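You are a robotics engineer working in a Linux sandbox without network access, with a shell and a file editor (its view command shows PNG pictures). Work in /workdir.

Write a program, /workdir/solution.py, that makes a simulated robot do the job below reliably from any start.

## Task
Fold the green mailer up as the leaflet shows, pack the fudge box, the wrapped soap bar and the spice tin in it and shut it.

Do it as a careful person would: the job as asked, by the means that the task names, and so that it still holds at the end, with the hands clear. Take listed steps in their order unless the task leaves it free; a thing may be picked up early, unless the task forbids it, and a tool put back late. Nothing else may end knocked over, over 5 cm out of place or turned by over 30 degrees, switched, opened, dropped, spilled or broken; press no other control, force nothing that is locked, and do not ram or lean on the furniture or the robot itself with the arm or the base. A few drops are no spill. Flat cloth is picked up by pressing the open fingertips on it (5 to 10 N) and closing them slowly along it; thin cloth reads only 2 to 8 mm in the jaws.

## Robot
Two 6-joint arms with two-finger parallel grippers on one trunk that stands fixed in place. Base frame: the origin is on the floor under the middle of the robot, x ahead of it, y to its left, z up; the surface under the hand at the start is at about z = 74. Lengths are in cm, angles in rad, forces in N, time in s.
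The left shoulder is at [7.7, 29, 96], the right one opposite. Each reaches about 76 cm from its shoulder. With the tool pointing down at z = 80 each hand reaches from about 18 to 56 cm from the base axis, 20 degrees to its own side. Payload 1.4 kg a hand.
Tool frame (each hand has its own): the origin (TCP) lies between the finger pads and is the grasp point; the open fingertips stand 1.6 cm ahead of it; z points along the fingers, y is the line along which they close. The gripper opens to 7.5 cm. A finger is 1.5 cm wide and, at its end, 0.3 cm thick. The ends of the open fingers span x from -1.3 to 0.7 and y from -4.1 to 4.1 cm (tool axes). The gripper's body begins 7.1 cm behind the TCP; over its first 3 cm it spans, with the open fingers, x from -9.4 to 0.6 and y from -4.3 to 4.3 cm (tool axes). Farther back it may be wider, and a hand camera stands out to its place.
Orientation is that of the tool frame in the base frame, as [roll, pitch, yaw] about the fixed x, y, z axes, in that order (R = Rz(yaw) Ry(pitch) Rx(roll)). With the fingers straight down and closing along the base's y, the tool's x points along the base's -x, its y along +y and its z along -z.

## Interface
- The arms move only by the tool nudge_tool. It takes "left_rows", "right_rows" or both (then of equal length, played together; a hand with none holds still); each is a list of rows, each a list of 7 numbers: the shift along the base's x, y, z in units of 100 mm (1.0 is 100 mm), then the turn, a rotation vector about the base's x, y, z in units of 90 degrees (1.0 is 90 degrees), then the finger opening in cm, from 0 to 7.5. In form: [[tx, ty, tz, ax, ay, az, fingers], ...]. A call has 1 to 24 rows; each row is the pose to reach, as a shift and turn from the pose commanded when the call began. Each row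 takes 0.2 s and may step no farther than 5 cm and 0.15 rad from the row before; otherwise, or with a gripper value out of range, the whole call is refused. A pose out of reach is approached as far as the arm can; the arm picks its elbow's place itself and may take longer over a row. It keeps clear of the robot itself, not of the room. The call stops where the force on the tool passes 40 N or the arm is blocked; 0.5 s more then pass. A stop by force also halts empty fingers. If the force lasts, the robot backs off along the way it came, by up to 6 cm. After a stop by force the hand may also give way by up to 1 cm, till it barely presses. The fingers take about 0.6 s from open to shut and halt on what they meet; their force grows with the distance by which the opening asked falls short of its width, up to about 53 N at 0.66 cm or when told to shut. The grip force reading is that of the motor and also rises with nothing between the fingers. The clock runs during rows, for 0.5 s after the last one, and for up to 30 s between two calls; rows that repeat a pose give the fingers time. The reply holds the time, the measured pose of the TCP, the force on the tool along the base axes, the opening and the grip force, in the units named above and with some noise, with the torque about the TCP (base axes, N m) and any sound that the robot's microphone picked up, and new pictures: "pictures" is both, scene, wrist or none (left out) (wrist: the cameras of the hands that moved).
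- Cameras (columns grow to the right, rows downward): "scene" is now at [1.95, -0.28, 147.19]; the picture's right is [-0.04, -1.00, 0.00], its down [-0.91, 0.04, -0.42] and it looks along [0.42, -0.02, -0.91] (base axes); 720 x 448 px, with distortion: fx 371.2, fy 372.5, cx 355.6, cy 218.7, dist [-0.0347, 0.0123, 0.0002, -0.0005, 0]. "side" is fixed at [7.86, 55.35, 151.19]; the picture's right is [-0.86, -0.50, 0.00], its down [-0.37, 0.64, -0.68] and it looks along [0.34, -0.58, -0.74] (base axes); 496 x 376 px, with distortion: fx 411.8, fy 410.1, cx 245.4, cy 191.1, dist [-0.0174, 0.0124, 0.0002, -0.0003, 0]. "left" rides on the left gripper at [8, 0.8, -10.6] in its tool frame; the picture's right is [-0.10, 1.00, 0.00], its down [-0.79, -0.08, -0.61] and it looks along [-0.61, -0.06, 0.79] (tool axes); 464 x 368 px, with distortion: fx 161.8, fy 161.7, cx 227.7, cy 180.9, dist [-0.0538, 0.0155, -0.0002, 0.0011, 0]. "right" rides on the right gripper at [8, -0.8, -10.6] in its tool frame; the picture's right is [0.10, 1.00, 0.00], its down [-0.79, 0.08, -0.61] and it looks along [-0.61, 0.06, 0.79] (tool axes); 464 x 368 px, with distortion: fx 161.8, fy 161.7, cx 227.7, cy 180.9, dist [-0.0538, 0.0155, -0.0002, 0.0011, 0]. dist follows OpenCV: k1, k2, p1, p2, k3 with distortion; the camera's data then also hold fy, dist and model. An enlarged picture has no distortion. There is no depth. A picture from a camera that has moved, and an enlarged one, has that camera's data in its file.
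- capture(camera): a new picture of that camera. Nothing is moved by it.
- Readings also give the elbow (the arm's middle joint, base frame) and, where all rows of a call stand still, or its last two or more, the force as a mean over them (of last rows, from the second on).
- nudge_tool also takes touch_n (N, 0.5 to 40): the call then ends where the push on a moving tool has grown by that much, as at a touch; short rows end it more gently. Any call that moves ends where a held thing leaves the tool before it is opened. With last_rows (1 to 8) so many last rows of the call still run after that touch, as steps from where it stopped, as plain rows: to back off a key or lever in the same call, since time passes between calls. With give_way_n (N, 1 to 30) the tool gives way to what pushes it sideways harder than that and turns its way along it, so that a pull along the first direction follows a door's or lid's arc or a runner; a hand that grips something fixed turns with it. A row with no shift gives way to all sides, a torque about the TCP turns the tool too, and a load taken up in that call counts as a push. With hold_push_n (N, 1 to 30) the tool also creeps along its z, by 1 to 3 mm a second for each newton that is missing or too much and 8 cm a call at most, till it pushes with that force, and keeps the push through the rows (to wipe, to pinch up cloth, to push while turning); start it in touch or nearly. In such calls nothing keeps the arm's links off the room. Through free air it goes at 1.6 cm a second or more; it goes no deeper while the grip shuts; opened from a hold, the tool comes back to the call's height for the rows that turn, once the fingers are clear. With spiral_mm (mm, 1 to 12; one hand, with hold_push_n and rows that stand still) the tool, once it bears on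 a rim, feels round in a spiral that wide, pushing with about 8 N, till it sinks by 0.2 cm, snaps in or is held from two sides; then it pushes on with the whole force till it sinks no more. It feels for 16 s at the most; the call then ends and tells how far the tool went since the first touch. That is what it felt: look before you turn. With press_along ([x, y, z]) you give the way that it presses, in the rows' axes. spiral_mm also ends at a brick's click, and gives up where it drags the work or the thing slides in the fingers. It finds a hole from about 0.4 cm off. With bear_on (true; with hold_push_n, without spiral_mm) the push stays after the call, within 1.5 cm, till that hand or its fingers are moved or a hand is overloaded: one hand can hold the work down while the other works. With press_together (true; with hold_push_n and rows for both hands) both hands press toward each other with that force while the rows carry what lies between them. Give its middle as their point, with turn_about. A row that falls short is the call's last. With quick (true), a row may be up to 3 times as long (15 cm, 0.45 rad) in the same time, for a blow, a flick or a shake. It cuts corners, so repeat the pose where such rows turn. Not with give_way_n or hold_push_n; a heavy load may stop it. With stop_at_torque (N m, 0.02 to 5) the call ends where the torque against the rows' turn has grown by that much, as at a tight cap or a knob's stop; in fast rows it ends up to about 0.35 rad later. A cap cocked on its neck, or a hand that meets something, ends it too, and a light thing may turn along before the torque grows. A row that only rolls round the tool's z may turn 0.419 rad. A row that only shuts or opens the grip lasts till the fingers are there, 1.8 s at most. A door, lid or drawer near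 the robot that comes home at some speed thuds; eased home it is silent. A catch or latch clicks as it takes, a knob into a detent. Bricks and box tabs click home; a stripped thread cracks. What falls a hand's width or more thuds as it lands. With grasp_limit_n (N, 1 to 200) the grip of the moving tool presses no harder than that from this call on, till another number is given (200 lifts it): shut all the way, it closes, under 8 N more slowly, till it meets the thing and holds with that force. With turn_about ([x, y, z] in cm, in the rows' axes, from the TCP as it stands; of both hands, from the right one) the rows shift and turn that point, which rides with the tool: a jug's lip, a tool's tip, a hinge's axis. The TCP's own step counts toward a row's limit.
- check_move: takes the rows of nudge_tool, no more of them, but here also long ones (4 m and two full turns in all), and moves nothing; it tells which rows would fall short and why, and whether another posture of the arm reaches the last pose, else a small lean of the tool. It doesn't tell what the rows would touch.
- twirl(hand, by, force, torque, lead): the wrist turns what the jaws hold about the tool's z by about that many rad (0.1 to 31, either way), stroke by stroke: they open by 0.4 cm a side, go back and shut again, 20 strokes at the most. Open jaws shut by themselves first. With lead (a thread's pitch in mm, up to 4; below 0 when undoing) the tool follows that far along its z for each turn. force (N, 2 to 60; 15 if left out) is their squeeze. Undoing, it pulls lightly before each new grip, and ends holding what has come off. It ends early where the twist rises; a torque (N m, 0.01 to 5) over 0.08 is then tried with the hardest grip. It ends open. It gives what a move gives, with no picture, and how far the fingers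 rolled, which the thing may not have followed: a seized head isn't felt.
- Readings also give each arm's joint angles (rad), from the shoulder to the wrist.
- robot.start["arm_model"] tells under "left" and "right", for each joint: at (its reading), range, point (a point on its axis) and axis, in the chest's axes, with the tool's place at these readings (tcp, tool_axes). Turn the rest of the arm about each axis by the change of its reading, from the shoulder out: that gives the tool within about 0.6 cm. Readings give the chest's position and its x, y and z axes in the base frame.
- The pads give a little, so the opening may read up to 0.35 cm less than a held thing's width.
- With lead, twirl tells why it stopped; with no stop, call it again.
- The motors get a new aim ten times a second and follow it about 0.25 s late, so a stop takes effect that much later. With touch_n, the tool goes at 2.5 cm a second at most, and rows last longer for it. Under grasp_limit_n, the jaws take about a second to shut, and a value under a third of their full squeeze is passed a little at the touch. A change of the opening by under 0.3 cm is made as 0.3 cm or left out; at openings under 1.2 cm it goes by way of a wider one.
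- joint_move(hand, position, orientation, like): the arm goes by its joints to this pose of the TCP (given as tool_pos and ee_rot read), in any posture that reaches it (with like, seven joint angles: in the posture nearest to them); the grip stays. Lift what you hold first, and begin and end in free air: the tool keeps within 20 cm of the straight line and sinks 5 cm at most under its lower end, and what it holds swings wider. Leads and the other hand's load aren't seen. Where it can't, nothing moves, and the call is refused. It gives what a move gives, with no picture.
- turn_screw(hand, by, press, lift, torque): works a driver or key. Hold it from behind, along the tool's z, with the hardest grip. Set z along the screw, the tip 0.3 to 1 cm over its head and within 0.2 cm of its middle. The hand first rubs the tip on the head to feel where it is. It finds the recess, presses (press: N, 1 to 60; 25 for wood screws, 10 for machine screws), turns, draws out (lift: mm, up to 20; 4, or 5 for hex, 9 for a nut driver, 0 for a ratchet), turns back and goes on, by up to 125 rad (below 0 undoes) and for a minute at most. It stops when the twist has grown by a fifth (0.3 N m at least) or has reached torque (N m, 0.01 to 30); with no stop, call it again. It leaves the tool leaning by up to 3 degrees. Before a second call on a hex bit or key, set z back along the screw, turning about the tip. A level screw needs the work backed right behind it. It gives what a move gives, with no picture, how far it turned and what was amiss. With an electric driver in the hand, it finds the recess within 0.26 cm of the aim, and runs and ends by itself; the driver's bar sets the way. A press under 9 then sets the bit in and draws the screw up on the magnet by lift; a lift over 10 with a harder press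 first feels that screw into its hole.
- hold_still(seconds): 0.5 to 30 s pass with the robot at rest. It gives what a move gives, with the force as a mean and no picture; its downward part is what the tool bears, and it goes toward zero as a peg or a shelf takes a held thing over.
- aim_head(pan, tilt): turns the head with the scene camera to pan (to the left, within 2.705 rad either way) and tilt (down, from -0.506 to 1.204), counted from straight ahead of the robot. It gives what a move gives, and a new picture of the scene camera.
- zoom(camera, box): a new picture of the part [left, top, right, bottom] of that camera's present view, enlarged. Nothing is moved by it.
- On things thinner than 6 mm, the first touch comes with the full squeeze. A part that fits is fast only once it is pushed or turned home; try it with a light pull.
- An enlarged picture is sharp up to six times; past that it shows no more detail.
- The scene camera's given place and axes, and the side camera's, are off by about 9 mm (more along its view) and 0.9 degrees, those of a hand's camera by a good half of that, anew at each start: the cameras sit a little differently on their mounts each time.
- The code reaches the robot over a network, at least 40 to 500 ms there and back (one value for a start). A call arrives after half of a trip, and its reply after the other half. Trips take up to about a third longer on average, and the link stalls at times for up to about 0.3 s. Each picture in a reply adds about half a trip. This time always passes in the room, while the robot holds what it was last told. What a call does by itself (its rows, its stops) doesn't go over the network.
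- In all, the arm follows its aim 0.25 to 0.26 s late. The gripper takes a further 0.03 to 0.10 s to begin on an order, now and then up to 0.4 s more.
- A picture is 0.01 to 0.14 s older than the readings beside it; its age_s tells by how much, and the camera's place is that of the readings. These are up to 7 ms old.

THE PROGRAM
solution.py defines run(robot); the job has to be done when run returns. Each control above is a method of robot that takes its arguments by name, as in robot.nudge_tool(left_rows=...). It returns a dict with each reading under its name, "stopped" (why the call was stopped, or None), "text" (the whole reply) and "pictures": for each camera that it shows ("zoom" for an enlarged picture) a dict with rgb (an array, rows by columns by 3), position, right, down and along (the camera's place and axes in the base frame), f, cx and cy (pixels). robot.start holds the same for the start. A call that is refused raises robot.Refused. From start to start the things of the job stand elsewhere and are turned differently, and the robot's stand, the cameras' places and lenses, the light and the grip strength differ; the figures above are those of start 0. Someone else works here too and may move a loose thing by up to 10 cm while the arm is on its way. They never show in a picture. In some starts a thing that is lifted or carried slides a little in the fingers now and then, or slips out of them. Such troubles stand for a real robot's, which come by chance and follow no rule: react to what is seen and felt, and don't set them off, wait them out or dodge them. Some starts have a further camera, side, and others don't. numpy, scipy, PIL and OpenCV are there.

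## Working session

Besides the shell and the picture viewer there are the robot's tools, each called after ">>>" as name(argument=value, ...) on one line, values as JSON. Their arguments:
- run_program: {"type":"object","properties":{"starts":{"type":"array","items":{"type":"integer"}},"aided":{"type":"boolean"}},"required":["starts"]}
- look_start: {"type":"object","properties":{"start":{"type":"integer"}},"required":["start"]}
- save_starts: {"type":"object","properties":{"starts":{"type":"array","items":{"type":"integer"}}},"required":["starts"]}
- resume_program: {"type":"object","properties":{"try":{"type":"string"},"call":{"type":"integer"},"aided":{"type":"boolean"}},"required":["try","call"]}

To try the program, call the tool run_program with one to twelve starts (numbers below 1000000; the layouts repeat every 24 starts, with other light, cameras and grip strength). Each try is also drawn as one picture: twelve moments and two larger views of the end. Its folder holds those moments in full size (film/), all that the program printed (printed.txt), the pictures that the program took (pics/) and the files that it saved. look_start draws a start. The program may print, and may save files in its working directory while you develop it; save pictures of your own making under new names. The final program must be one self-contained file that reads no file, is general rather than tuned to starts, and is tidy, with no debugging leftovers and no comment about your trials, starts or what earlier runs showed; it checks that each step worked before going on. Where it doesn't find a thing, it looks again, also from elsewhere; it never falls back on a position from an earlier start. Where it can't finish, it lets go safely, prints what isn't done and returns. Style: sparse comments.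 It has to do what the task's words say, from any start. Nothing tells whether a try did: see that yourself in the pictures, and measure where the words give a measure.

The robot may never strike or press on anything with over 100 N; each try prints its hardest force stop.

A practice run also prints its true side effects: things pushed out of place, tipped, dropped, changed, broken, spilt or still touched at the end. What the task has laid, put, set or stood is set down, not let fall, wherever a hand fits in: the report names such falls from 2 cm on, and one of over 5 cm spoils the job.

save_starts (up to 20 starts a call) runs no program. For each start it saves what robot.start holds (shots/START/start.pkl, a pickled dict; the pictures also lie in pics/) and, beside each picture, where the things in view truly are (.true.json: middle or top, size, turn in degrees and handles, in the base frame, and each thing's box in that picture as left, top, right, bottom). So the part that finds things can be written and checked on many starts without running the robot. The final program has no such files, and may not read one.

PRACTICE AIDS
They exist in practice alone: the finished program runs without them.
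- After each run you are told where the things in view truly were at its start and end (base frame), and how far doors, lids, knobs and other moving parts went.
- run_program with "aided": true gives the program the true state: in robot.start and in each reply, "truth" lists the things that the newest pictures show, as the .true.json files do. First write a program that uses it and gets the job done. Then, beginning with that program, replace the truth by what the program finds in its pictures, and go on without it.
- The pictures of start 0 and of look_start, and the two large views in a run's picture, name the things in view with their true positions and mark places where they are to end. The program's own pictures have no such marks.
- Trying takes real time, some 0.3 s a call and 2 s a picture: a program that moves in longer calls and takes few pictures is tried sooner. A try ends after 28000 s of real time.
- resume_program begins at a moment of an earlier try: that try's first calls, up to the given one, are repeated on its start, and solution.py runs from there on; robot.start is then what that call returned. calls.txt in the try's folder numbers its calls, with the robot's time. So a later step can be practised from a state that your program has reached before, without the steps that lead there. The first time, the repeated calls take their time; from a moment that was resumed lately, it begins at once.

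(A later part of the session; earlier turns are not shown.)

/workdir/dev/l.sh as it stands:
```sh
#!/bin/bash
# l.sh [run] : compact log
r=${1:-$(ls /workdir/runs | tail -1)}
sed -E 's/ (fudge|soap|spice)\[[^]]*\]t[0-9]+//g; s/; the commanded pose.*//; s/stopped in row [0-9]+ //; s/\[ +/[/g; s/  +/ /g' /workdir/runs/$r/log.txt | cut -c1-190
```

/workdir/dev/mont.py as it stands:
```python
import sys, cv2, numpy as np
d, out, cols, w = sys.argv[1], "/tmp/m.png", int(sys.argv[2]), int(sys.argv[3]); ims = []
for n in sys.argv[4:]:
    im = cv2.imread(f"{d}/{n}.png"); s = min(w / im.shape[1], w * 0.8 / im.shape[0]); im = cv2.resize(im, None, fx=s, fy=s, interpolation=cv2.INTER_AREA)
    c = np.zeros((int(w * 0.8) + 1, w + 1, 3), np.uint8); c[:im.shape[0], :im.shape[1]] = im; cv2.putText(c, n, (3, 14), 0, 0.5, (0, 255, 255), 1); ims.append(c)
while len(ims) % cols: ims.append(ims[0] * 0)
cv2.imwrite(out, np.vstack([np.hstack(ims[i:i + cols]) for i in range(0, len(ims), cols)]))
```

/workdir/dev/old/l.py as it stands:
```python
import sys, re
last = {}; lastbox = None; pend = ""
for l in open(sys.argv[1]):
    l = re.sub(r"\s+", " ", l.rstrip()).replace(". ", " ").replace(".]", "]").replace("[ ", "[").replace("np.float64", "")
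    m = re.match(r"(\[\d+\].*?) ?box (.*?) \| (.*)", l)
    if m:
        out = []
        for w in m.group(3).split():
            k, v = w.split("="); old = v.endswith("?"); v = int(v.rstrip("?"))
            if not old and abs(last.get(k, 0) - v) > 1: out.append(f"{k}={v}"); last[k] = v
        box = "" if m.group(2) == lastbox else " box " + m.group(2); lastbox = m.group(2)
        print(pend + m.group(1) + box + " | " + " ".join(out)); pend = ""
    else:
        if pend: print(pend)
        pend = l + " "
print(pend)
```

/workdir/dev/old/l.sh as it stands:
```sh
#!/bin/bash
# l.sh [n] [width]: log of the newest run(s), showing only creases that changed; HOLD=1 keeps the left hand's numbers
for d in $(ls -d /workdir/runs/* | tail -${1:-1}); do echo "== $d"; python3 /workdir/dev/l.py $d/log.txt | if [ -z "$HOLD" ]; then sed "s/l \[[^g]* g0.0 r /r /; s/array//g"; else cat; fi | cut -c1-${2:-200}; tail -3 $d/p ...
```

```bash
cd /workdir; sed -n 295,490p src/f_job.py
```

```text
        for h in ("left", "right"):
            self.achieve(f"the {h} outer wall isn't up", lambda m: m[h + " outer"] > 28, self.lift_side, h, expected={h + " outer": 43})
        for h in sorted(HANDS, key=lambda h: self.m[h + " wing"] - SIDE[h]):
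            tried = {h + " outer": 50, h + " top": 35, h + " inner": 70, "front": 75, "back": 70}
            self.achieve(f"the {h} wing is in the way", lambda m: m[h + " wing"] < 6 or not self.m.latched,
                         self.push_wing_back, h, expected={h + " wing": -4})
            self.achieve(f"the {h} inner wall isn't rolled in", lambda m: h in m.latched,
                         self.roll_side, h, expected=tried)

    def raise_inner_walls(self):
        """Squeezes the blank between its ends and leads the ends upward, so that the inner walls fold."""
        self.bring(ROOM_FLAT, max(30, self.edge + 8), 41, (-10, -5, 0, 5, 10))
        m = self.m
        start = {h: m.roll(h) if m.roll(h) > 9 else 0 for h in HANDS}
        u, z = dict.fromkeys(HANDS, 22.5), {h: -0.7 if start[h] else 0 for h in HANDS}

        def edge(h, fold, gap, push, lift):
            return at_side_edge(m, h, max(fold, start[h]), u[h] + gap, z[h], push, lift * (fold >= start[h]))

        def tips(axis):
            return {h: m.local(arm.point(finger(7.5, -SIDE[h])), h)[axis] for h, arm in self.body.arm.items() if not start[h]}

        self.go({h: edge(h, 0, 1.6, 0, 0).raised(4) for h in HANDS})
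        self.both(edge, [(0, 1.6, 0, 0), (0, 1.6, 0, -6)], 1, 1)
        z.update(tips(2))
        if max(z.values()) > 1:
            raise Stopped("a finger came down on something")
        self.both(edge, [(0, 1.6, 0, -1), (0, 0, 2, -1.5), (0, 0, 6, -2), (0, 0, 11, -4)], 1)
        u.update(tips(0))
        if sum(u.values()) < 41:
            raise Stopped("a finger slid over the blank's end")
        self.both(edge, [(fold, 0, push, min(1.2, fold / 10)) for fold, push in
                         ((8, 11), (18, 11), (30, 10), (42, 9), (55, 8), (70, 7), (85, 6))] + [(85, 0, 0, 0)], 1.5)
        self.both(lambda h, tip, tilt: m.goal(h, tip, lean(tilt), FRONT, 7.5, at=finger(7.5, -1)),
                  [((17.5, 0, 8), 5), ((23, 0, 8), 20)], 1.5)

    def start_creases(self):
        """Holds the blank by its inner walls and bends its front wall and then its back wall against the table."""
        m, edge = self.m, self.edge
        end = self.best_place(ROOM_CREASED, max(31.5, edge + 4.5), max(33.5, edge + 6.5))

        def held(h, x, pitch, lift, slope, front, grip=0, depth=4.2):
            goal = round_inner_wall(end.at(x, end.y).pitched(pitch, lift), h, depth, grip, slope, front)
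            return goal.pushing(-Y * SIDE[h] * ramp(pitch, [-40, -10], [6, 0]))

        self.go({h: round_inner_wall(m, h, -2, 7.5, 50, -12) for h in HANDS})
        self.both(lambda h, *args: round_inner_wall(m, h, *args), [(3, 7.5, 58, -12)], 2)
        self.both(lambda h, *args: round_inner_wall(m, h, *args), [(4.2, grip, 58, -12) for grip in (7.5, 4, 0)], 0.7, 2)
        if min(arm.width for arm in self.body.arm.values()) < 0.08:
            raise Stopped("an inner wall isn't in the fingers")
        first, nose, tail = max(31, edge + 13), max(41, edge + 16), max(30, edge + 8)
        self.both(held, [(ramp(pitch, [0, 58], [first, nose]), -pitch, ramp(pitch, [0, 25, 58], [0.3, -1.3, -1]), 50, -12)
                         for pitch in (0, 12, 25, 42, 58)] + [((nose + tail) / 2, -30, 1, 50, -12), (tail, 0, 0, 42, -12)], 1.5)
        self.body.fingers(dict.fromkeys(HANDS, 2.4), 2)
        front = ramp(tail, [31, 37], [12, 24])
        self.both(held, [(tail, 0, 0.4, 42, -12, 2.4), (tail, 0, 0.4, 42, front, 2.4)], 1.5)
        self.body.fingers(dict.fromkeys(HANDS, 0), 2)
        self.both(held, [(tail - pitch / 25, pitch, ramp(pitch, [0, 25], [0, -0.8]), 65, front) for pitch in (0, 15, 33, 52)]
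                  + [(tail, 25, 1, 60, front), (end.x + 0.8, 0, 0.3, 42, front)], 1.5)
        self.m = end
        self.body.fingers(dict.fromkeys(HANDS, 2.5), 2)
        self.both(held, [(end.x, 0, 0, 42, front, 3.5, 2), (end.x, 0, 0, 45, front, 4, -4)], 2)

    def fold_front(self):
        self.bring(ROOM_RAISED, max(36.5, self.edge + 15), max(39, self.edge + 17.5))
        self.hold("left", (4, 1.4), slant(18, 0), FRONT, 23)
        m, h = self.m, "right"

        def pressing(fold, force):
            return at_front_wall(m, h, fold, 0).pushing(m.R @ vec(0, 0.3, -1) * force)

        near = at_front_wall(m, h, m["front"], 0, 1.8).slack()
        self.go({h: near.raised(7)})
        self.one(h, [near.raised(1.5)], 2.5, 1)
        self.one(h, [near, at_front_wall(m, h, m["front"], 0, -0.6).slack()], 0.5)
        self.sweep(h, lambda *args: at_front_wall(m, h, *args), m["front"], ((27, 38), (50, 62), (72, 85), (100, 115), (130, 142)), 1)
        self.one(h, [pressing(142, 10), pressing(148, 19), pressing(154, 25)], 1, 5)
        clear = at_front_wall(m, h, 80, 0, 1.5)
        self.one(h, [pressing(145, 8)] + [at_front_wall(m, h, fold, 0) for fold in (120, 100, 80)] + [clear, clear.raised(8)], 2)
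        self.m = m.folded({"front": 82})

    def freer_hand(self):
        return min(HANDS, key=lambda h: self.awkwardness(h, [under_lid(self.m, h, 20, 0, 13, 16.5)])[0] + SIDE[h])

    def raise_back(self):
        self.bring(ROOM_CREASED, max(31.5, self.edge + 4.5), max(33.5, self.edge + 6.5))
        h = self.freer_hand()
        self.hold(OTHER[h], (5.5, -2.5), slant(5, 3), OUTWARD, 22)
        m, start = self.m, self.m["back"]

        def under(fold, gain=0):
            return under_lid(m, h, fold, gain, 13, ramp(fold, [20, 60], [9, 6.5]))

        beside, clear = under_lid(m, h, start, 0, 13, 16.5, 0.3), under_lid(m, h, 48, 0, 13, 18)
        self.go({h: beside.raised(5)})
        self.one(h, [beside, under(start)], 1.8)
        self.sweep(h, under, start, ((35, 50), (65, 80), (92, 102)))
        self.one(h, [under(85), under(65), under(48), clear, clear.raised(5)], 2.5)
        self.m = m.folded({"back": 50})

    def fold_back(self):
        self.bring(ROOM_WALLED, max(33, self.edge + 5.5), max(35, self.edge + 7))
        h = self.freer_hand()
        self.hold(OTHER[h], (15.6, -1), slant(32, 0), FRONT, 22)
        m, start = self.m, self.m["back"] + 5

        def under(fold, gain=0):
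            return under_lid(m, h, fold, gain, ramp(fold, [60, 80, 110, 135], [11, 13, 13, 9.5]), ramp(fold, [20, 70, 120], [10.5, 7, 3]))

        self.go({h: under_lid(m, h, start, 0, 11, 17, 1)})
        self.sweep(h, under, start, ((75, 90), (105, 120, 135)))
        self.one(h, [on_back_wall(m, h, *args) for args in ((138, 7, 2), (139, 4.9, 3))], 1, 1)
        self.one(h, [on_back_wall(m, h, *args) for args in ((145, 5.2, 18), (150, 5.2, 24))], 1, 6)
        self.one(h, [on_back_wall(m, h, 140, 4.8, 4), on_back_wall(m, h, 132, 8, 0), under(115), under(95), under(80),
                     under_lid(m, h, 80, 0, 11, 17)], 2)
        self.m = m.folded({"back": 82})

    def hold_inside(self, h):
        self.bring(ROOM_WALLED, max(37.5, self.edge + 11), max(40.5, self.edge + 13))
        self.hold(h, (6.5, 0.3), *tilted(0, 31), 20)

    def hold_side(self, h):
        self.go({h: astride_side(self.m, h, 9, 3.5)})
        self.one(h, [astride_side(self.m, h, 0.5, 3.5)], 1.5)
        self.body.settle(h)
        self.one(h, [astride_side(self.m, h, *args) for args in ((0, 1.5), (0, 0, 5))], 1.5, 3)
        self.look()

    def leave_sides(self, *hands):
        self.body.move({h: [self.body.arm[h].here] for h in hands}, 1, 1)
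        self.body.fingers(dict.fromkeys(hands, 3))
        self.body.move({h: [astride_side(self.m, h, back, 3) for back in (0.7, 9)] for h in hands}, 1.5)

    def fold_ears(self, h):
        self.hold_inside(OTHER[h])
        for wall in ("back", "front"):
            m, ear = self.m, f"{h} {wall} ear"
            if m[ear] < 70:
                self.approach({h: at_ear(m, h, wall, m[ear], 0, 1.5)}, 4 if wall == "back" else 7)
                self.sweep(h, lambda *args: at_ear(m, h, wall, *args), m[ear], ((20, 45, 70), (90, 115, 135), (150, 160)))
                back = [at_ear(m, h, wall, fold, 0) for fold in (150, 125, 100, 78)]
                self.one(h, back + [back[-1].backed(8)], 2)
                self.m = m.folded({ear: 82})
                self.park(h)
                self.look({ear: 82})

    def push_wing_back(self, h):
        self.hold_side(OTHER[h])
        m = self.m
        way = [m.goal(h, (12.8, v, 12.5), slant(25, 55), FRONT, 0, push * Y) for v, push in ((1, 0), (4.5, 0), (9, 3))]
        self.approach({h: way[0]}, 3)
        self.one(h, way[1:] + way[:1], 1.5)
        self.park(h)
        self.leave_sides(OTHER[h])

    def lift_side(self, h):
        self.hold_inside(OTHER[h])
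        m, start = self.m, max(self.m[h + " outer"], 0)
        slope = max(48, start + m.roll(h) + 4)

        def side(fold, least, *args):
            return lifting_side(m, h, max(fold, start), max(least, slope - 48 + min(least, 48)), *args)

        self.go({h: side(0, 44, 9, 5)})
        self.one(h, [side(0, 46, 5, 4.5), side(0, 48, 2.8, 1.5), side(0, 48, 2.8, 0)], 1.5, 3)
        self.one(h, [side(*args, 2.8, 0, 2) for args in ((10, 50), (30, 60), (50, 70), (70, 82), (92, 92))], 1.5)
        self.one(h, [side(70, 82, 2.8, 0), side(50, 75, 2.8, 0), side(50, 75, 2.8, 4), side(50, 75, 8, 4.5)], 2)
        self.m = m.folded({h + " outer": 43})

    def roll_side(self, h):
        other, first = OTHER[h], not self.m.latched
        self.hold_inside(other) if first else self.hold_side(other)
        m = self.m
        raising = ((20.5, 4, 55, 4.5), (13.6, 4, 55, 4.5, 1.5), (12, 4.6, 42, 4.5, 1.5, 1), (10.6, 4.6, 28, 4.5, 1.5, 2))
        rolling = ((10.3, 3.8, 10, 4.5, 1, 4), (10.1, 3, 3, 3.8, 0, 4), (10.1, 2.4, 0, 2.5, 0, 3), (10.2, 2.4, 0, 1.5, 0, 2))
        self.go({h: rolling_side(m, h, 23, 7, 45, 4.5)})
        self.one(h, [rolling_side(m, h, *raising[0])], 2.5)
        self.one(h, [rolling_side(m, h, *args) for args in raising[1:] + ((10.5, 4.6, 25, 4.5, 0.5, 2),)], 1)
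        self.m = m.folded({h + " outer": 88, h + " top": 15, h + " inner": 80})
        if first:
            self.release()
            self.stand_wall(other, "front")
            self.free_wall(other, "front")
            self.stand_wall(other, "back")
            self.m = self.m.folded({"front": 88, "back": 91})
        else:
            self.body.settle(other)
        m = self.recentred()
        for args in rolling:
            self.one(h, [rolling_side(m, h, *args)], 1, 1)
        self.m = m.folded({h + " outer": 90, h + " top": 60, h + " inner": 115})
        if first:
            self.free_wall(other, "back")
            self.park(other)
        self.seat(h)
        if h in self.body.clicked:
```

```bash
cd /workdir; cat src/a_motion.py
```

```text
"""Folds the green mailer, packs the fudge, the soap and the tin in it, and shuts it."""
import copy
import re
from contextlib import suppress

import cv2
import numpy as np
from scipy import ndimage
from scipy.optimize import least_squares
from scipy.spatial.transform import Rotation

HANDS = ("left", "right")
SIDE = {"left": -1, "right": 1}
OTHER = {"left": "right", "right": "left"}
TABLE = 74.0
rad, ramp, norm = np.radians, np.interp, np.linalg.norm


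class Stopped(Exception):
    """A move was cut short."""


class Stuck(Exception):
    """A step could not be done."""


def vec(*values):
    return np.array(values, float)


def unit(v):
    return np.asarray(v, float) / norm(v)


def turned(vector):
    return cv2.Rodrigues(np.asarray(vector, float))[0]


def rotvec(R):
    return Rotation.from_matrix(R).as_rotvec()


def rot(axis, degrees):
    return turned(unit(axis) * rad(degrees))


def cos_sin(degrees):
    return np.cos(rad(degrees)), np.sin(rad(degrees))


def frame(z, x):
    z = unit(z)
    x = unit(x - z * (x @ z))
    return np.stack([x, np.cross(z, x), z], 1)


def twist(point, axis):
    S = np.zeros((4, 4))
    S[:3, :3] = np.cross(np.eye(3), axis)
    S[:3, 3] = np.cross(point, axis)
    return S


def swings(twists, angles):
    a = np.asarray(angles)[..., None, None]
    return np.eye(4) + np.sin(a) * twists + (1 - np.cos(a)) * (twists @ twists)


def carried(T, points):
    return (T[..., :3, :3] @ points[..., None])[..., 0] + T[..., :3, 3]


X, Y, Z = np.eye(3)
TCP, TIP, PALM, CAMERA = vec(0, 0, 0), vec(0, 0, 1.6), vec(0.6, 0, -7.1), vec(8, 0, -11.7)
HAND_CORNERS = vec((-9.4, -5, -9), (-9.4, 5, -9), (11, -4.4, -11.7), (11, 4.4, -11.7))


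# ---------------------------------------------------------------- the arms

class Kinematics:
    JOINTS = [0, 1, 3, 4, 5, 6]

    def __init__(self, model, chest):
        self.at = np.array(model["at"])[self.JOINTS]
        self.low, self.high = np.array(model["range"])[self.JOINTS].T
        self.point = np.array(model["point"])[self.JOINTS] + chest
        self.axis = np.array([unit(model["axis"][i]) for i in self.JOINTS])
        self.tcp = np.array(model["tcp"]) + chest
        self.R = Rotation.from_matrix(np.array(model["tool_axes"]).T).as_matrix()
        self.twists = np.array([twist(p, a) for p, a in zip(self.point, self.axis)])

    def corrected(self, offsets, shift, tilt):
        new, B, foot = copy.copy(self), turned([*tilt, 0]), self.point[0]
        new.at, new.axis, new.R = self.at - offsets, self.axis @ B.T, B @ self.R
        new.point, new.tcp = ((p - foot) @ B.T + foot + shift for p in (self.point, self.tcp))
        new.twists = np.array([twist(p, a) for p, a in zip(new.point, new.axis)])
        return new

    def links(self, q):
        T = swings(self.twists, q - self.at)
        for i in range(1, 6):
            T[..., i, :, :] = T[..., i - 1, :, :] @ T[..., i, :, :]
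        return T

    def pose(self, q):
        T = self.links(q)[..., 5, :, :]
        return carried(T, self.tcp), T[..., :3, :3] @ self.R

    def jacobian(self, q, at=TCP):
        T = self.links(q)
        axes = (T[:, :3, :3] @ self.axis[..., None])[..., 0]
        return np.cross(axes, carried(T[5], self.tcp + self.R @ at) - carried(T, self.point)), axes

    def solve(self, p, R, q):
        """Joint angles for a pose, and by how much they miss it. Out of reach, the place counts more than the lean."""
        low, high = np.maximum(self.low + 0.04, [-9, -9, 0.35, -9, -9, -9]), self.high - 0.04
        for weight in [20] * 25 + [4] * 15:
            pq, Rq = self.pose(q)
            turn = rotvec(R @ Rq.T)
            miss = norm(np.r_[p - pq, 20 * turn])
            if miss < 3e-3:
                break
            levers, axes = self.jacobian(q)
            J = np.r_[levers.T, weight * axes.T]
            for _ in range(2):
                step = J.T @ np.linalg.solve(J @ J.T + 0.5 * np.eye(6), np.r_[p - pq, weight * turn])
                J = J * np.where(step > 0, q < high, q > low)
            q = np.clip(q + step * min(1, 0.4 / (np.abs(step).max() + 1e-9)), low, high)
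        return q, miss

    def reach(self, goal):
        """The joint angles for a goal, sought from a middling posture, and by how much they miss it."""
        ahead = goal.p - 20 * goal.R[:, 2] - self.point[0]
        home = self.point[3] - self.point[0]
        pan = np.arctan2(np.cross(home, ahead) @ self.axis[0], home[:2] @ ahead[:2])
        seeds = [vec(self.at[0] + pan, 0.5, 1.7, 1.0, 1.57, roll) for roll in (0, -1.4, 1.4)]
        return min((self.solve(goal.p, goal.R, q) for q in seeds), key=lambda found: round(found[1], 2))

    def spheres(self, q, grip, load=()):
        """Balls that fill the hand, the points of a load in it, and the forearm."""
        balls = [(*point, 0.4) for point in load]
        for z, back, thick in ((1.3, 0.9, 0.35), (0.2, 1.7, 0.5), (-1.2, 2.9, 0.75), (-2.6, 4.2, 1.1), (-4, 5.6, 1.6), (-5.6, 7.8, 2.3)):
            balls += [(x, side * (grip + thick) / 2, z, max(thick / 2, 0.4))
                      for x in np.linspace(0.4 - back, 0.2, int(back / 1.7) + 2) for side in (-1, 1)]
        wide = max(5, grip / 2 + 2.7) - 1.5
        balls += [(x, y, -8.6, 1.7) for x in np.linspace(-8.1, -0.7, 5) for y in np.linspace(-wide, wide, 4)]
        balls += [(-4.4, 0, z, 3.2) for z in (-12, -14.5, -17)] + [(x, 0, -12.8, 0.9) for x in (0, 2, 4, 6)] + [(8.7, 0, -11.7, 2.5)]
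        balls, T = np.array(balls), self.links(q)
        hand = (balls[:, :3] @ self.R.T + self.tcp) @ T[..., 5, :3, :3].swapaxes(-1, -2) + T[..., 5, None, :3, 3]
        mix = np.zeros((9, 6))
        mix[:6, 2], mix[:6, 3] = np.linspace(1, 0, 6), np.linspace(0, 1, 6)
        mix[6:, 3], mix[6:, 4], mix[6:, 5] = (0.5, 0, 0), (0.5, 1, 0), (0, 0, 1)
        motor = carried(T[..., 4:5, :, :], self.point[4] + 3.2 * self.axis[4] * np.sign(self.axis[4] @ (self.point[4] - self.point[5])))
        return np.concatenate([hand, mix @ carried(T, self.point), motor], -2), np.r_[balls[:, 3], [4.2] * 9, 3.6]


class Goal:
    """A pose of the TCP, a finger opening, and the force that the hand is to exert there."""

    def __init__(self, p, R, grip=None, force=(0, 0, 0), q=None):
        self.p, self.R, self.grip, self.force, self.q = np.asarray(p, float), R, grip, np.array(force, float), q

    def shifted(self, by):
        return Goal(self.p + by, self.R, self.grip)

    def raised(self, by):
        return self.shifted(Z * by)

    def backed(self, by):
        return self.shifted(-self.R[:, 2] * by)

    def slack(self):
        return self.shifted(0)

    def pushing(self, force):
        return Goal(self.p, self.R, self.grip, self.force + force)

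    def opened(self, grip):
        return Goal(self.p, self.R, grip, self.force)


class Arm:
    """Turns wanted poses into commands that allow for the joints' friction and softness."""
    FRICTION = vec(0.005, 0.017, 0.014, 0.018, 0.018, 0.015)
    STIFFNESS = vec(80, 80, 80, 10, 10, 10) * 100

    def __init__(self, hand, start):
        self.hand, self.contact = hand, TIP
        self.nominal = self.kin = Kinematics(start["arm_model"][hand], np.array(start["chest position"]))
        self.read(start)
        self.rebase()
        self.grip = 7.5

    def read(self, reply):
        h = self.hand
        self.reading = np.array(reply[h + "_tool_pos"], float), Rotation.from_euler("xyz", reply[h + "_ee_rot"]).as_matrix()
        self.joints, self.width = np.array(reply[h + "_joint angles"], float), reply[h + "_grip_width"]
        self.strain = norm(reply[h + "_wrist_force"])
        self.q = self.nominal.solve(*self.reading, self.joints[Kinematics.JOINTS])[0]

    def rebase(self):
        self.sent, self.want, self.lead, self.force = self.reading, self.q, np.zeros(6), np.zeros(3)
        self.adrift = True

    def point(self, at=TIP):
        p, R = self.kin.pose(self.q)
        return p + R @ at

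    @property
    def here(self):
        return Goal(*self.kin.pose(self.q), self.grip)

    @property
    def shortfall(self):
        p, R = self.kin.pose(self.want)
        return p + R @ TIP - self.point()

    @property
    def exerted(self):
        """The force that the fingertips exert, judged by how far they fall short."""
        levers = self.kin.jacobian(self.q, TIP)[0]
        return self.force + np.linalg.solve(levers.T / self.STIFFNESS @ levers, self.shortfall)

    def path(self, goal, speed):
        """Joint angles and forces, row by row, from the last command to the goal."""
        q, (p, R) = self.want, self.kin.pose(self.want)
        if goal.q is not None:
            probe = self.kin.pose(np.linspace(q, goal.q, 7))[0]
            n = int(max(norm(np.diff(probe, axis=0), axis=1).sum() / speed, np.abs(goal.q - q).max() / 0.1)) + 1
            qs = np.linspace(q, goal.q, n + 1)
        else:
            turn = rotvec(goal.R @ R.T)
            n = int(max(norm(goal.p - p) / speed, norm(turn) / 0.08, norm(goal.force - self.force) / 4)) + 1
            qs = [q]
            for s in np.arange(1, n + 1) / n:
                qs.append(self.kin.solve(p + (goal.p - p) * s, turned(turn * s) @ R, qs[-1])[0])
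        return np.c_[qs, np.linspace(self.force, goal.force, n + 1)]

    def command(self, q, force, grip):
        self.lead = np.clip(self.lead + (q - self.want) * 4, np.minimum(-self.FRICTION, self.lead),
                            np.maximum(self.FRICTION, self.lead))
        self.want, self.force, self.grip = q, force, grip
        aim = q + self.lead + self.kin.jacobian(q, self.contact)[0] @ force / self.STIFFNESS
        p, R = self.nominal.pose(np.clip(aim, self.kin.low + 0.01, self.kin.high - 0.01))
        x, _, z = p + R @ CAMERA
        return p + X * max(0, ramp(z, [94, 100], [ramp(abs(R[0, 1]), [0.7, 0.95], [19, 20.5]), 10]) - x), R, grip

    def correction(self):
        error = self.want - self.q
        held, way = self.nominal.solve(*self.sent, self.q)[0] - self.q, np.sign(error)
        self.lead = np.where(np.abs(error) > 0.002, way * np.clip(held * way, 0.85 * self.FRICTION, 0.05), held - error)
        return self.command(self.want, self.force, self.grip)


class Body:
    def __init__(self, robot):
        self.robot, self.clicked = robot, set()
        self.arm = {h: Arm(h, robot.start) for h in HANDS}

    def move(self, ways, speed=2.5, rest=0, **options):
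        """Runs each hand through its goals; the hands reach their n-th goals together."""
        rows = {h: [] for h in ways}
        for i in range(max(map(len, ways.values()))):
            goals = {h: way[min(i, len(way) - 1)] for h, way in ways.items()}
            paths = {h: self.arm[h].path(goal, speed) for h, goal in goals.items()}
            n = max(map(len, paths.values())) - 1
            for h, path in paths.items():
                arm, grip = self.arm[h], goals[h].grip
                grips = np.linspace(arm.grip, arm.grip if grip is None else grip, n + 1)
                states = np.array([ramp(np.linspace(0, len(path) - 1, n + 1), range(len(path)), c) for c in path.T]).T
                rows[h] += [arm.command(state[:6], state[6:], g) for state, g in zip(states[1:], grips[1:])]
        self.play({h: seq + seq[-1:] * rest for h, seq in rows.items()}, **options)

    def settle(self, *hands):
        for _ in range(2):
            off = [h for h in hands if norm(self.arm[h].shortfall) > 0.15]
            self.play({h: [self.arm[h].correction()] * 2 for h in off})

    def anchor(self, h):
        """A stop leaves the commanded pose only roughly known; a move by joints sets it outright."""
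        arm, (p, R) = self.arm[h], self.arm[h].sent
        try:
            arm.read(self.robot.joint_move(hand=h, position=p.tolist(), like=arm.joints.tolist(),
                                           orientation=Rotation.from_matrix(R).as_euler("xyz").tolist()))
            arm.adrift = False
        except self.robot.Refused:
            pass

    def fingers(self, grips, rest=3, **options):
        for h, grip in grips.items():
            self.arm[h].grip = grip
        self.play({h: [self.arm[h].sent + (grip,)] * rest for h, grip in grips.items()}, **options)

    def play(self, rows, carrying=False, **options):
        """Plays rows of commanded poses. Unless the hand is carrying, card that leaves the fingers is no loss."""
        movers, missed = set(rows), 0
        while any(rows.values()):
            rows, args = self.shortened(rows), dict(options)
            for h, seq in rows.items():
                p0, R0 = self.arm[h].sent
                args[h + "_rows"] = [[*map(float, (p - p0) / 10), *map(float, rotvec(R @ R0.T) / (np.pi / 2)), float(grip)]
                                     for p, R, grip in seq[:24]]
            reply = self.robot.nudge_tool(**args)
            if "click" in reply["text"] and len(movers) == 1:
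                self.clicked |= movers
            lost = not carrying and re.search(r"stopped in row (\d+).*left the tool", reply["text"])
            short = re.findall(r"(\w+) hand out of reach.*?row (\d+).*?short by ([\d.]+) cm and ([\d.]+) rad", reply["text"])
            played = int(lost[1]) - 1 if lost else int(short[0][1]) if short else 24
            for h, arm in self.arm.items():
                arm.read(reply)
                if lost:
                    rows.setdefault(h, [arm.sent + (arm.grip,)] * max(map(len, rows.values())))
                    arm.sent, arm.adrift = arm.reading, True
                elif h in rows:
                    arm.sent = rows[h][:played][-1][:2]
            for h, _, distance, angle in short:
                missed, self.arm[h].adrift = missed + float(distance) + 4 * float(angle) + 0.05, True
            if not lost and (reply["stopped"] or missed > 1.3):
                for h in HANDS if reply["stopped"] else rows:
                    self.arm[h].rebase()
                raise Stopped(reply["stopped"] or "out of reach")
            rows = {h: seq[played:] for h, seq in rows.items()}

    def shortened(self, rows):
        """The same rows, with more put in wherever a step would be too long."""
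        out, last = {h: [] for h in rows}, {h: self.arm[h].sent for h in rows}
        for step in zip(*rows.values()):
            step = dict(zip(rows, step))
            turn = {h: rotvec(step[h][1] @ last[h][1].T) for h in rows}
            n = 1 + int(max(max(norm(step[h][0] - last[h][0]) / 4.8, norm(turn[h]) / 0.145) for h in rows))
            for h, (p, R, grip) in step.items():
                p0, R0 = last[h]
                out[h] += [(p0 + (p - p0) * s, turned(turn[h] * s) @ R0, grip) for s in np.arange(1, n + 1) / n]
                last[h] = (p, R)
        return out
```

```bash
cd /workdir; dev/l.sh 124_start405 | head -60; ls runs/124_start417 runs/124_start417/film; sed -n 48,62p runs/124_start417/calls.txt | cut -c1-400
```

```text
gauge {'left': 12, 'right': 12} frame error [0.2 0.1 -0.6] head [-0.5 -0.5 0. -0.4 0.1 -0. ]
 left residuals [1. 0.9 0.7 0.9 2.1 1.2 0.4 0.5 0.6 0.5 1.5 1.2] mm; offsets [0.2 0.4 0.5 -3.1 -1.4 0.9]
 right residuals [0.9 1. 1.1 0.9 2.1 0.7 0.7 0.7 0.2 0.6 0.8 1.5] mm; offsets [-0.8 0.3 1.2 -1.8 0.6 -0.5]
 [44] | box(41.5,-2.0,32)
LOOK[46] (41.5,-2.0,32) s0.95
GOODS 3 block[38.2 -39.9] s0.72 e0.1,0 tin[44.8 28.2] s0.69 e0.1,0 block[48.3 -35.6] s0.68 e0.2,-0
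edge 23.25 clutter 18739
layout 21 fault seat2
== 1 raise_inner_walls () call 49 t 74
 [50] l[9.4 -0.3 9.4] d[0.9 0.1 -0.4] g0.0 r[8.5 -6.5 9. ] d[0.2 0. 0. ] g0.0 | 
 [51] l[8.3 -0. 2.2] d[0.3 0.2 0.1] g0.0 r[8.1 -4.9 2.1] d[0.2 0.1 0.2] g0.0 | 
 [52] l[8.4 -0. 0.4] d[-0.2 0.3 -0.1] g0.0 r[8.3 -4.4 0.3] d[-0.1 0.1 -0. ] g0.0 | 
 [53] l[8.7 0.3 0.4] d[0.9 0.1 -0.1] g0.0 r[7.5 -4.9 0.4] d[-1.5 -1.4 -0.1] g0.0 | 
 >>[54] (right hand): the force on the tool passed its limit at 40 N (the readings are from after the stop)
 [54] l[9.1 0.3 0.5] d[-0. 0. 0.] g0.0 r[6.3 -5.7 0.6] d[0. 0. 0.] g0.0 | box(40.7,-1.6,28)
PRINT raise_inner_walls was stopped: (right hand): the force on the tool passed its limit at 40 N (the readings are from after the stop)
 [55] l[8.7 0.4 0.7] d[0.4 -0.1 -0.2] g2.0 | 
 [56] l[11.5 -0.2 7.8] d[-0.1 0.1 0.4] g2.0 | 
 [57] r[6.9 -5.4 0.7] d[-0.5 -0.2 -0.1] g2.0 | 
 [58] r[6.9 -8.2 8. ] d[-0.3 0.2 0.2] g2.0 | 
LOOK[62] (40.8,-1.6,28) s0.95
== 1 raise_inner_walls () call 62 t 100
 [63] l[10.4 -1.2 8.9] d[-0.1 0.6 0.2] g0.0 r[8.7 -6.6 8.8] d[0.2 0.5 0.2] g0.0 | 
 [64] l[8.6 -0.6 2.1] d[0.1 0.5 0.1] g0.0 r[8.2 -4.9 2. ] d[0.2 0.4 0.3] g0.0 | 
 [65] l[8.3 -0.3 0.4] d[-0. 0.4 -0.1] g0.0 r[8.2 -4.3 0.3] d[0. 0.3 -0. ] g0.0 | 
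 [66] l[8.4 -0.1 0.4] d[0.9 0.3 -0.1] g0.0 r[8.1 -4.4 0.4] d[-1.5 -1.5 -0.1] g0.0 | 
 [67] l[9.7 0.4 0.4] d[0.6 -0.1 -0.1] g0.0 r[5.4 -6.8 0.4] d[-0.7 -0.9 -0.1] g0.0 | box(39.8,-0.9,23)
 [68] l[10.6 0.7 0.4] d[0.2 -0.1 -0.1] g0.0 r[3.2 -8.9 0.4] d[-0. -0.2 -0.1] g0.0 | box(38.6,-0.4,17)
 [69] l[11. 1. 0.3] d[-0.7 0.6 -0. ] g0.0 r[2.2 -9.8 0.4] d[0.2 -0.1 -0.1] g0.0 | box(38.1,-0.2,14)
 [70] l[11. 1. 0.3] d[-0.6 0.6 -0. ] g0.0 r[2.1 -9.8 0.3] d[0.2 0. -0. ] g0.0 | 
 [71] l[10.9 1. 0.3] d[-0.6 0.6 -0. ] g0.0 r[2.1 -9.8 0.4] d[0.2 0. -0.1] g0.0 | 
 [72] l[12.7 0.1 9.2] d[0.3 0.3 -0.1] g0.0 r[2.9 -11.6 9. ] d[-0.2 -0.3 0.1] g0.0 | 
LOOK[74] (38.1,-0.3,14) s0.95
GOODS 3 block[38.2 -39.9] s0.72 e0.1,0 tin[44.9 28.2] s0.70 e0.1,0 block[48.3 -35.6] s0.67 e0.2,-0
 [78] l[10.4 -0.7 9. ] d[-0.1 0.5 0.1] g0.0 r[9.3 -3.3 8.9] d[0.2 0.3 0.2] g0.0 | 
 [79] l[9. 0.2 2.1] d[-0.2 0.5 0.2] g0.0 r[8.5 -2. 2.1] d[0.2 0.4 0.1] g0.0 | 
 [80] l[8.5 0.7 0.4] d[-0.1 0.2 -0.1] g0.0 r[8.3 -1.2 0.3] d[0.1 0.1 -0. ] g0.0 | 
 [81] l[8.6 0.9 0.4] d[-0.1 0.4 -0.1] g0.0 r[8.3 -1.3 0.4] d[-0.2 -0.9 -0.1] g0.0 | 
 [82] l[8.7 0.9 0.4] d[-0. 0.6 -0.1] g0.0 r[8.2 -1.5 0.4] d[-0.5 -1.8 -0.1] g0.0 | 
 [83] l[8.6 1.1 0.3] d[-0.2 1.1 -0. ] g0.0 r[7.9 -2.9 0.4] d[-0.4 -1. -0.1] g0.0 | box(37.8,-0.2,12)
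 [84] l[8.6 1.5 0.4] d[-0.2 0.7 -0.1] g0.0 r[7.6 -3.6 0.4] d[-0.2 -0.3 -0.1] g0.0 | box(37.6,-0.2,10)
 [85] l[8.5 2.1 0.4] d[-0.1 0. -0.1] g0.0 r[7.4 -4.4 0.4] d[0.1 0.5 -0.1] g0.0 | box(37.6,-0.2,7)
 [86] l[10.3 1.1 9.2] d[0.1 -0. -0.1] g0.0 r[8.7 -6. 9.1] d[-0.2 -0.2 -0.1] g0.0 | box(37.5,-0.3,6)
LOOK[88] (37.6,-0.3,6) s0.98
GOODS 3 block[38.2 -39.9] s0.72 e0.1,0 tin[44.8 28.2] s0.70 e0.1,0 block[48.6 -35.6] s0.66 e0.1,-3
 [92] l[20.5 -0.7 5. ] d[0. 0.2 -0. ] g7.5 r[20.3 -0.7 5. ] d[0.2 0.1 -0.1] g7.5 | 
 [93] l[20.3 -0.7 1.1] d[0.2 0.1 -0.1] g7.4 r[20.2 -0.5 1.1] d[0.3 -0.1 -0.1] g7.5 | 
 [94] l[18.4 -0.6 1.2] d[0.6 -0. -0.1] g7.5 r[18.9 -0.4 1.1] d[0. -0.1 -0.1] g7.5 | 
 [95] l[12.8 -1. 6.4] d[-0.4 0.4 0.1] g7.5 r[13.1 -1. 6.3] d[-0.2 0.4 0.2] g7.5 | box(37.2,-0.6,6) LI=36 RI=39
 [96] l[19.6 0.1 9. ] d[-0.1 -0.1 0.3] g7.5 r[19.7 -0.2 9. ] d[-0.2 0.2 0.3] g7.5 | 
LOOK[98] (37.2,-0.7,6) s0.96 LT=20 LI=17 RT=20 RI=20
== 2 start_creases () call 98 t 172
 [99] l[21.9 0.4 6.4] d[-0.3 -0.4 0.1] g7.5 r[21.7 -0. 6.2] d[-0.1 0. 0.2] g7.5 | 
 [100] l[18. -0.1 3. ] d[0.1 0.1 -0.1] g7.5 r[17.9 -0.3 2.6] d[0.2 0.3 0.2] g7.5 | 
 [101] l[17.3 0.4 1.8] d[0.1 -0.4 0. ] g0.2 r[17.4 0.1 1.8] d[0.1 -0.1 0. ] g0.2 | LT=6 LI=50 RO=3 RT=5 RI=50
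 [103] l[18.8 -3.4 2. ] d[0.2 -0.6 -0.5] g0.2 r[16.2 -7.4 2. ] d[0.2 -0.4 -0.5] g0.2 | box(31.3,-0.1,0) base=7 front=12 back=3 lid=3 LO=-3 LT=4 LI=41 RO=-2 RI=41
 [104] l[18.9 -3.7 1.9] d[0.1 -0.3 -0.4] g2.4 r[16.5 -7.5 1.8] d[-0. -0.2 -0.3] g2.4 | box(30.9,0.0,-0) base=0 back=-1 lid=0 LI=36 RT=2
 [105] l[19.1 -4.5 1.8] d[-0. 0.5 0.1] g2.4 r[16.3 -8.3 1.8] d[0.1 0.5 0.1] g2.4 | box(30.6,-0.2,1)
 [106] l[19.2 -4.1 1.7] d[-0.2 0.1 0.2] g0.2 r[16.4 -8. 1.8] d[0. 0.2 0.1] g0.2 | LI=41
 [108] l[19. -2.8 1.6] d[-0.2 0.8 0.2] g0.2 r[16.7 -6.7 1.5] d[0. 1. 0.3] g0.2 | box(31.9,-0.1,0) back=13
runs/124_start417:
calls.txt
ck1.pkl
film
film.png
log.txt
pics
printed.txt
solution.py
views.pkl

runs/124_start417/film:
00_0s.png
01_10s.png
02_18s.png
03_31s.png
04_42s.png
05_54s.png
06_60s.png
07_64s.png
08_76s.png
09_92s.png
10_97s.png
11_104s.png
48 64.5 s zoom
49 65.4 s zoom
50 69.1 s nudge_tool
51 70.4 s nudge_tool
52 72.1 s nudge_tool
53 73.2 s nudge_tool
54 74.6 s nudge_tool
55 76.0 s nudge_tool
56 78.3 s nudge_tool
57 79.6 s nudge_tool
58 81.8 s nudge_tool
59 84.8 s nudge_tool
60 85.6 s joint_move
61 86.5 s joint_move
62 86.8 s zoom
```

```bash
cd /workdir; grep -n "^\[5[0-9]\]\|^ \[5[0-9]\]" runs/124_start417/log.txt | head; sed -n 1,60p runs/124_start417/log.txt | cut -c1-420 | sed -n 10,60p; python3 dev/mont.py runs/124_start417/film 3 520 08_76s 09_92s 07_64s
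```

```text
10: [50] l[ 9.9 -4.2  9. ] d[-0.1  0.1  0. ] g0.0 r[10.1 -3.4  8.9] d[0.  0.4 0.1] g0.0 | 
11: [51] l[ 9.  -3.1  2.1] d[-0.2  0.4  0.1] g0.0 r[ 9.  -2.4  1.9] d[-0.2  0.5  0.4] g0.0 | 
12: [52] l[ 8.5 -2.6  0.3] d[-0.   0.2 -0. ] g0.0 r[ 8.5 -1.6  0.2] d[0.  0.  0.1] g0.0 | 
13: [53] l[ 8.3 -3.5  0.4] d[-0.4 -1.6 -0.1] g0.0 r[ 8.8 -2.6  0.3] d[ 0.2 -1.3 -0. ] g0.0 | box(44.9,0.6,-5)
15: [54] l[ 7.7 -7.   0.4] d[-0.  0.  0.] g0.0 r[ 9.7 -5.7  0.1] d[0. 0. 0.] g0.0 | box(42.7,0.4,-4)
17: [55] l[ 7.2 -6.8  0.6] d[ 0.5 -0.3 -0.2] g2.0 | 
18: [56] l[ 8.8 -9.1  8. ] d[0.1 0.2 0.2] g2.0 | 
19: [57] r[ 9.6 -5.7  0.1] d[ 0.   0.1 -0. ] g0.0 | box(42.5,0.6,-3)
20: [58] r[11.5 -8.   7.4] d[-0.4  0.8  0.4] g0.0 | box(39.8,-0.9,-2)
21: [59] | box(29.5,-31.4,-0) base=12
 [50] l[ 9.9 -4.2  9. ] d[-0.1  0.1  0. ] g0.0 r[10.1 -3.4  8.9] d[0.  0.4 0.1] g0.0 | 
 [51] l[ 9.  -3.1  2.1] d[-0.2  0.4  0.1] g0.0 r[ 9.  -2.4  1.9] d[-0.2  0.5  0.4] g0.0 | 
 [52] l[ 8.5 -2.6  0.3] d[-0.   0.2 -0. ] g0.0 r[ 8.5 -1.6  0.2] d[0.  0.  0.1] g0.0 | 
 [53] l[ 8.3 -3.5  0.4] d[-0.4 -1.6 -0.1] g0.0 r[ 8.8 -2.6  0.3] d[ 0.2 -1.3 -0. ] g0.0 | box(44.9,0.6,-5)
  >>[54] stopped in row 2 (right hand): the force on the tool passed its limit at 40 N (the readings are from after the stop); the commanded pose is now the measured one
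 [54] l[ 7.7 -7.   0.4] d[-0.  0.  0.] g0.0 r[ 9.7 -5.7  0.1] d[0. 0. 0.] g0.0 | box(42.7,0.4,-4)
PRINT raise_inner_walls was stopped: stopped in row 2 (right hand): the force on the tool passed its limit at 40 N (the readings are from after the stop); the commanded pose is now the measured one
 [55] l[ 7.2 -6.8  0.6] d[ 0.5 -0.3 -0.2] g2.0 | 
 [56] l[ 8.8 -9.1  8. ] d[0.1 0.2 0.2] g2.0 | 
 [57] r[ 9.6 -5.7  0.1] d[ 0.   0.1 -0. ] g0.0 | box(42.5,0.6,-3)
 [58] r[11.5 -8.   7.4] d[-0.4  0.8  0.4] g0.0 | box(39.8,-0.9,-2)
 [59] | box(29.5,-31.4,-0) base=12
LOOK[62] (38.7,-36.8,1) s0.40 back=7 LT=20 LI=19 LBE=-4 RT=20 RI=20 ERR pose[ 9.6 -5.4 -0.1] base:1/12 back:7/-0 rroll:40/0
LOOK[64] (38.2,-37.3,-0) s0.13 back=45 flap=56 LI=-10 RT=8 RI=20 RW=11 ERR pose[ 9.1 -5.9 -1. ] base:0/13 back:45/-0 RW:11/0 rroll:27/0
LOOK[66] (39.1,-38.9,4) s0.18 back=64 lid=-30 flap=72 LT=20 LI=7 LBE=-31 LW=13 RO=28 RT=20 RI=15 RW=19 ERR pose[10.  -7.4  3.2] base:0/13 back:64/-0 lid:-30/0 RO:28/0 RW:19/0 rroll:35/0
PRINT NOT FINISHED the mailer isn't seen standing on its base
PRINT steps 1 t 104
```

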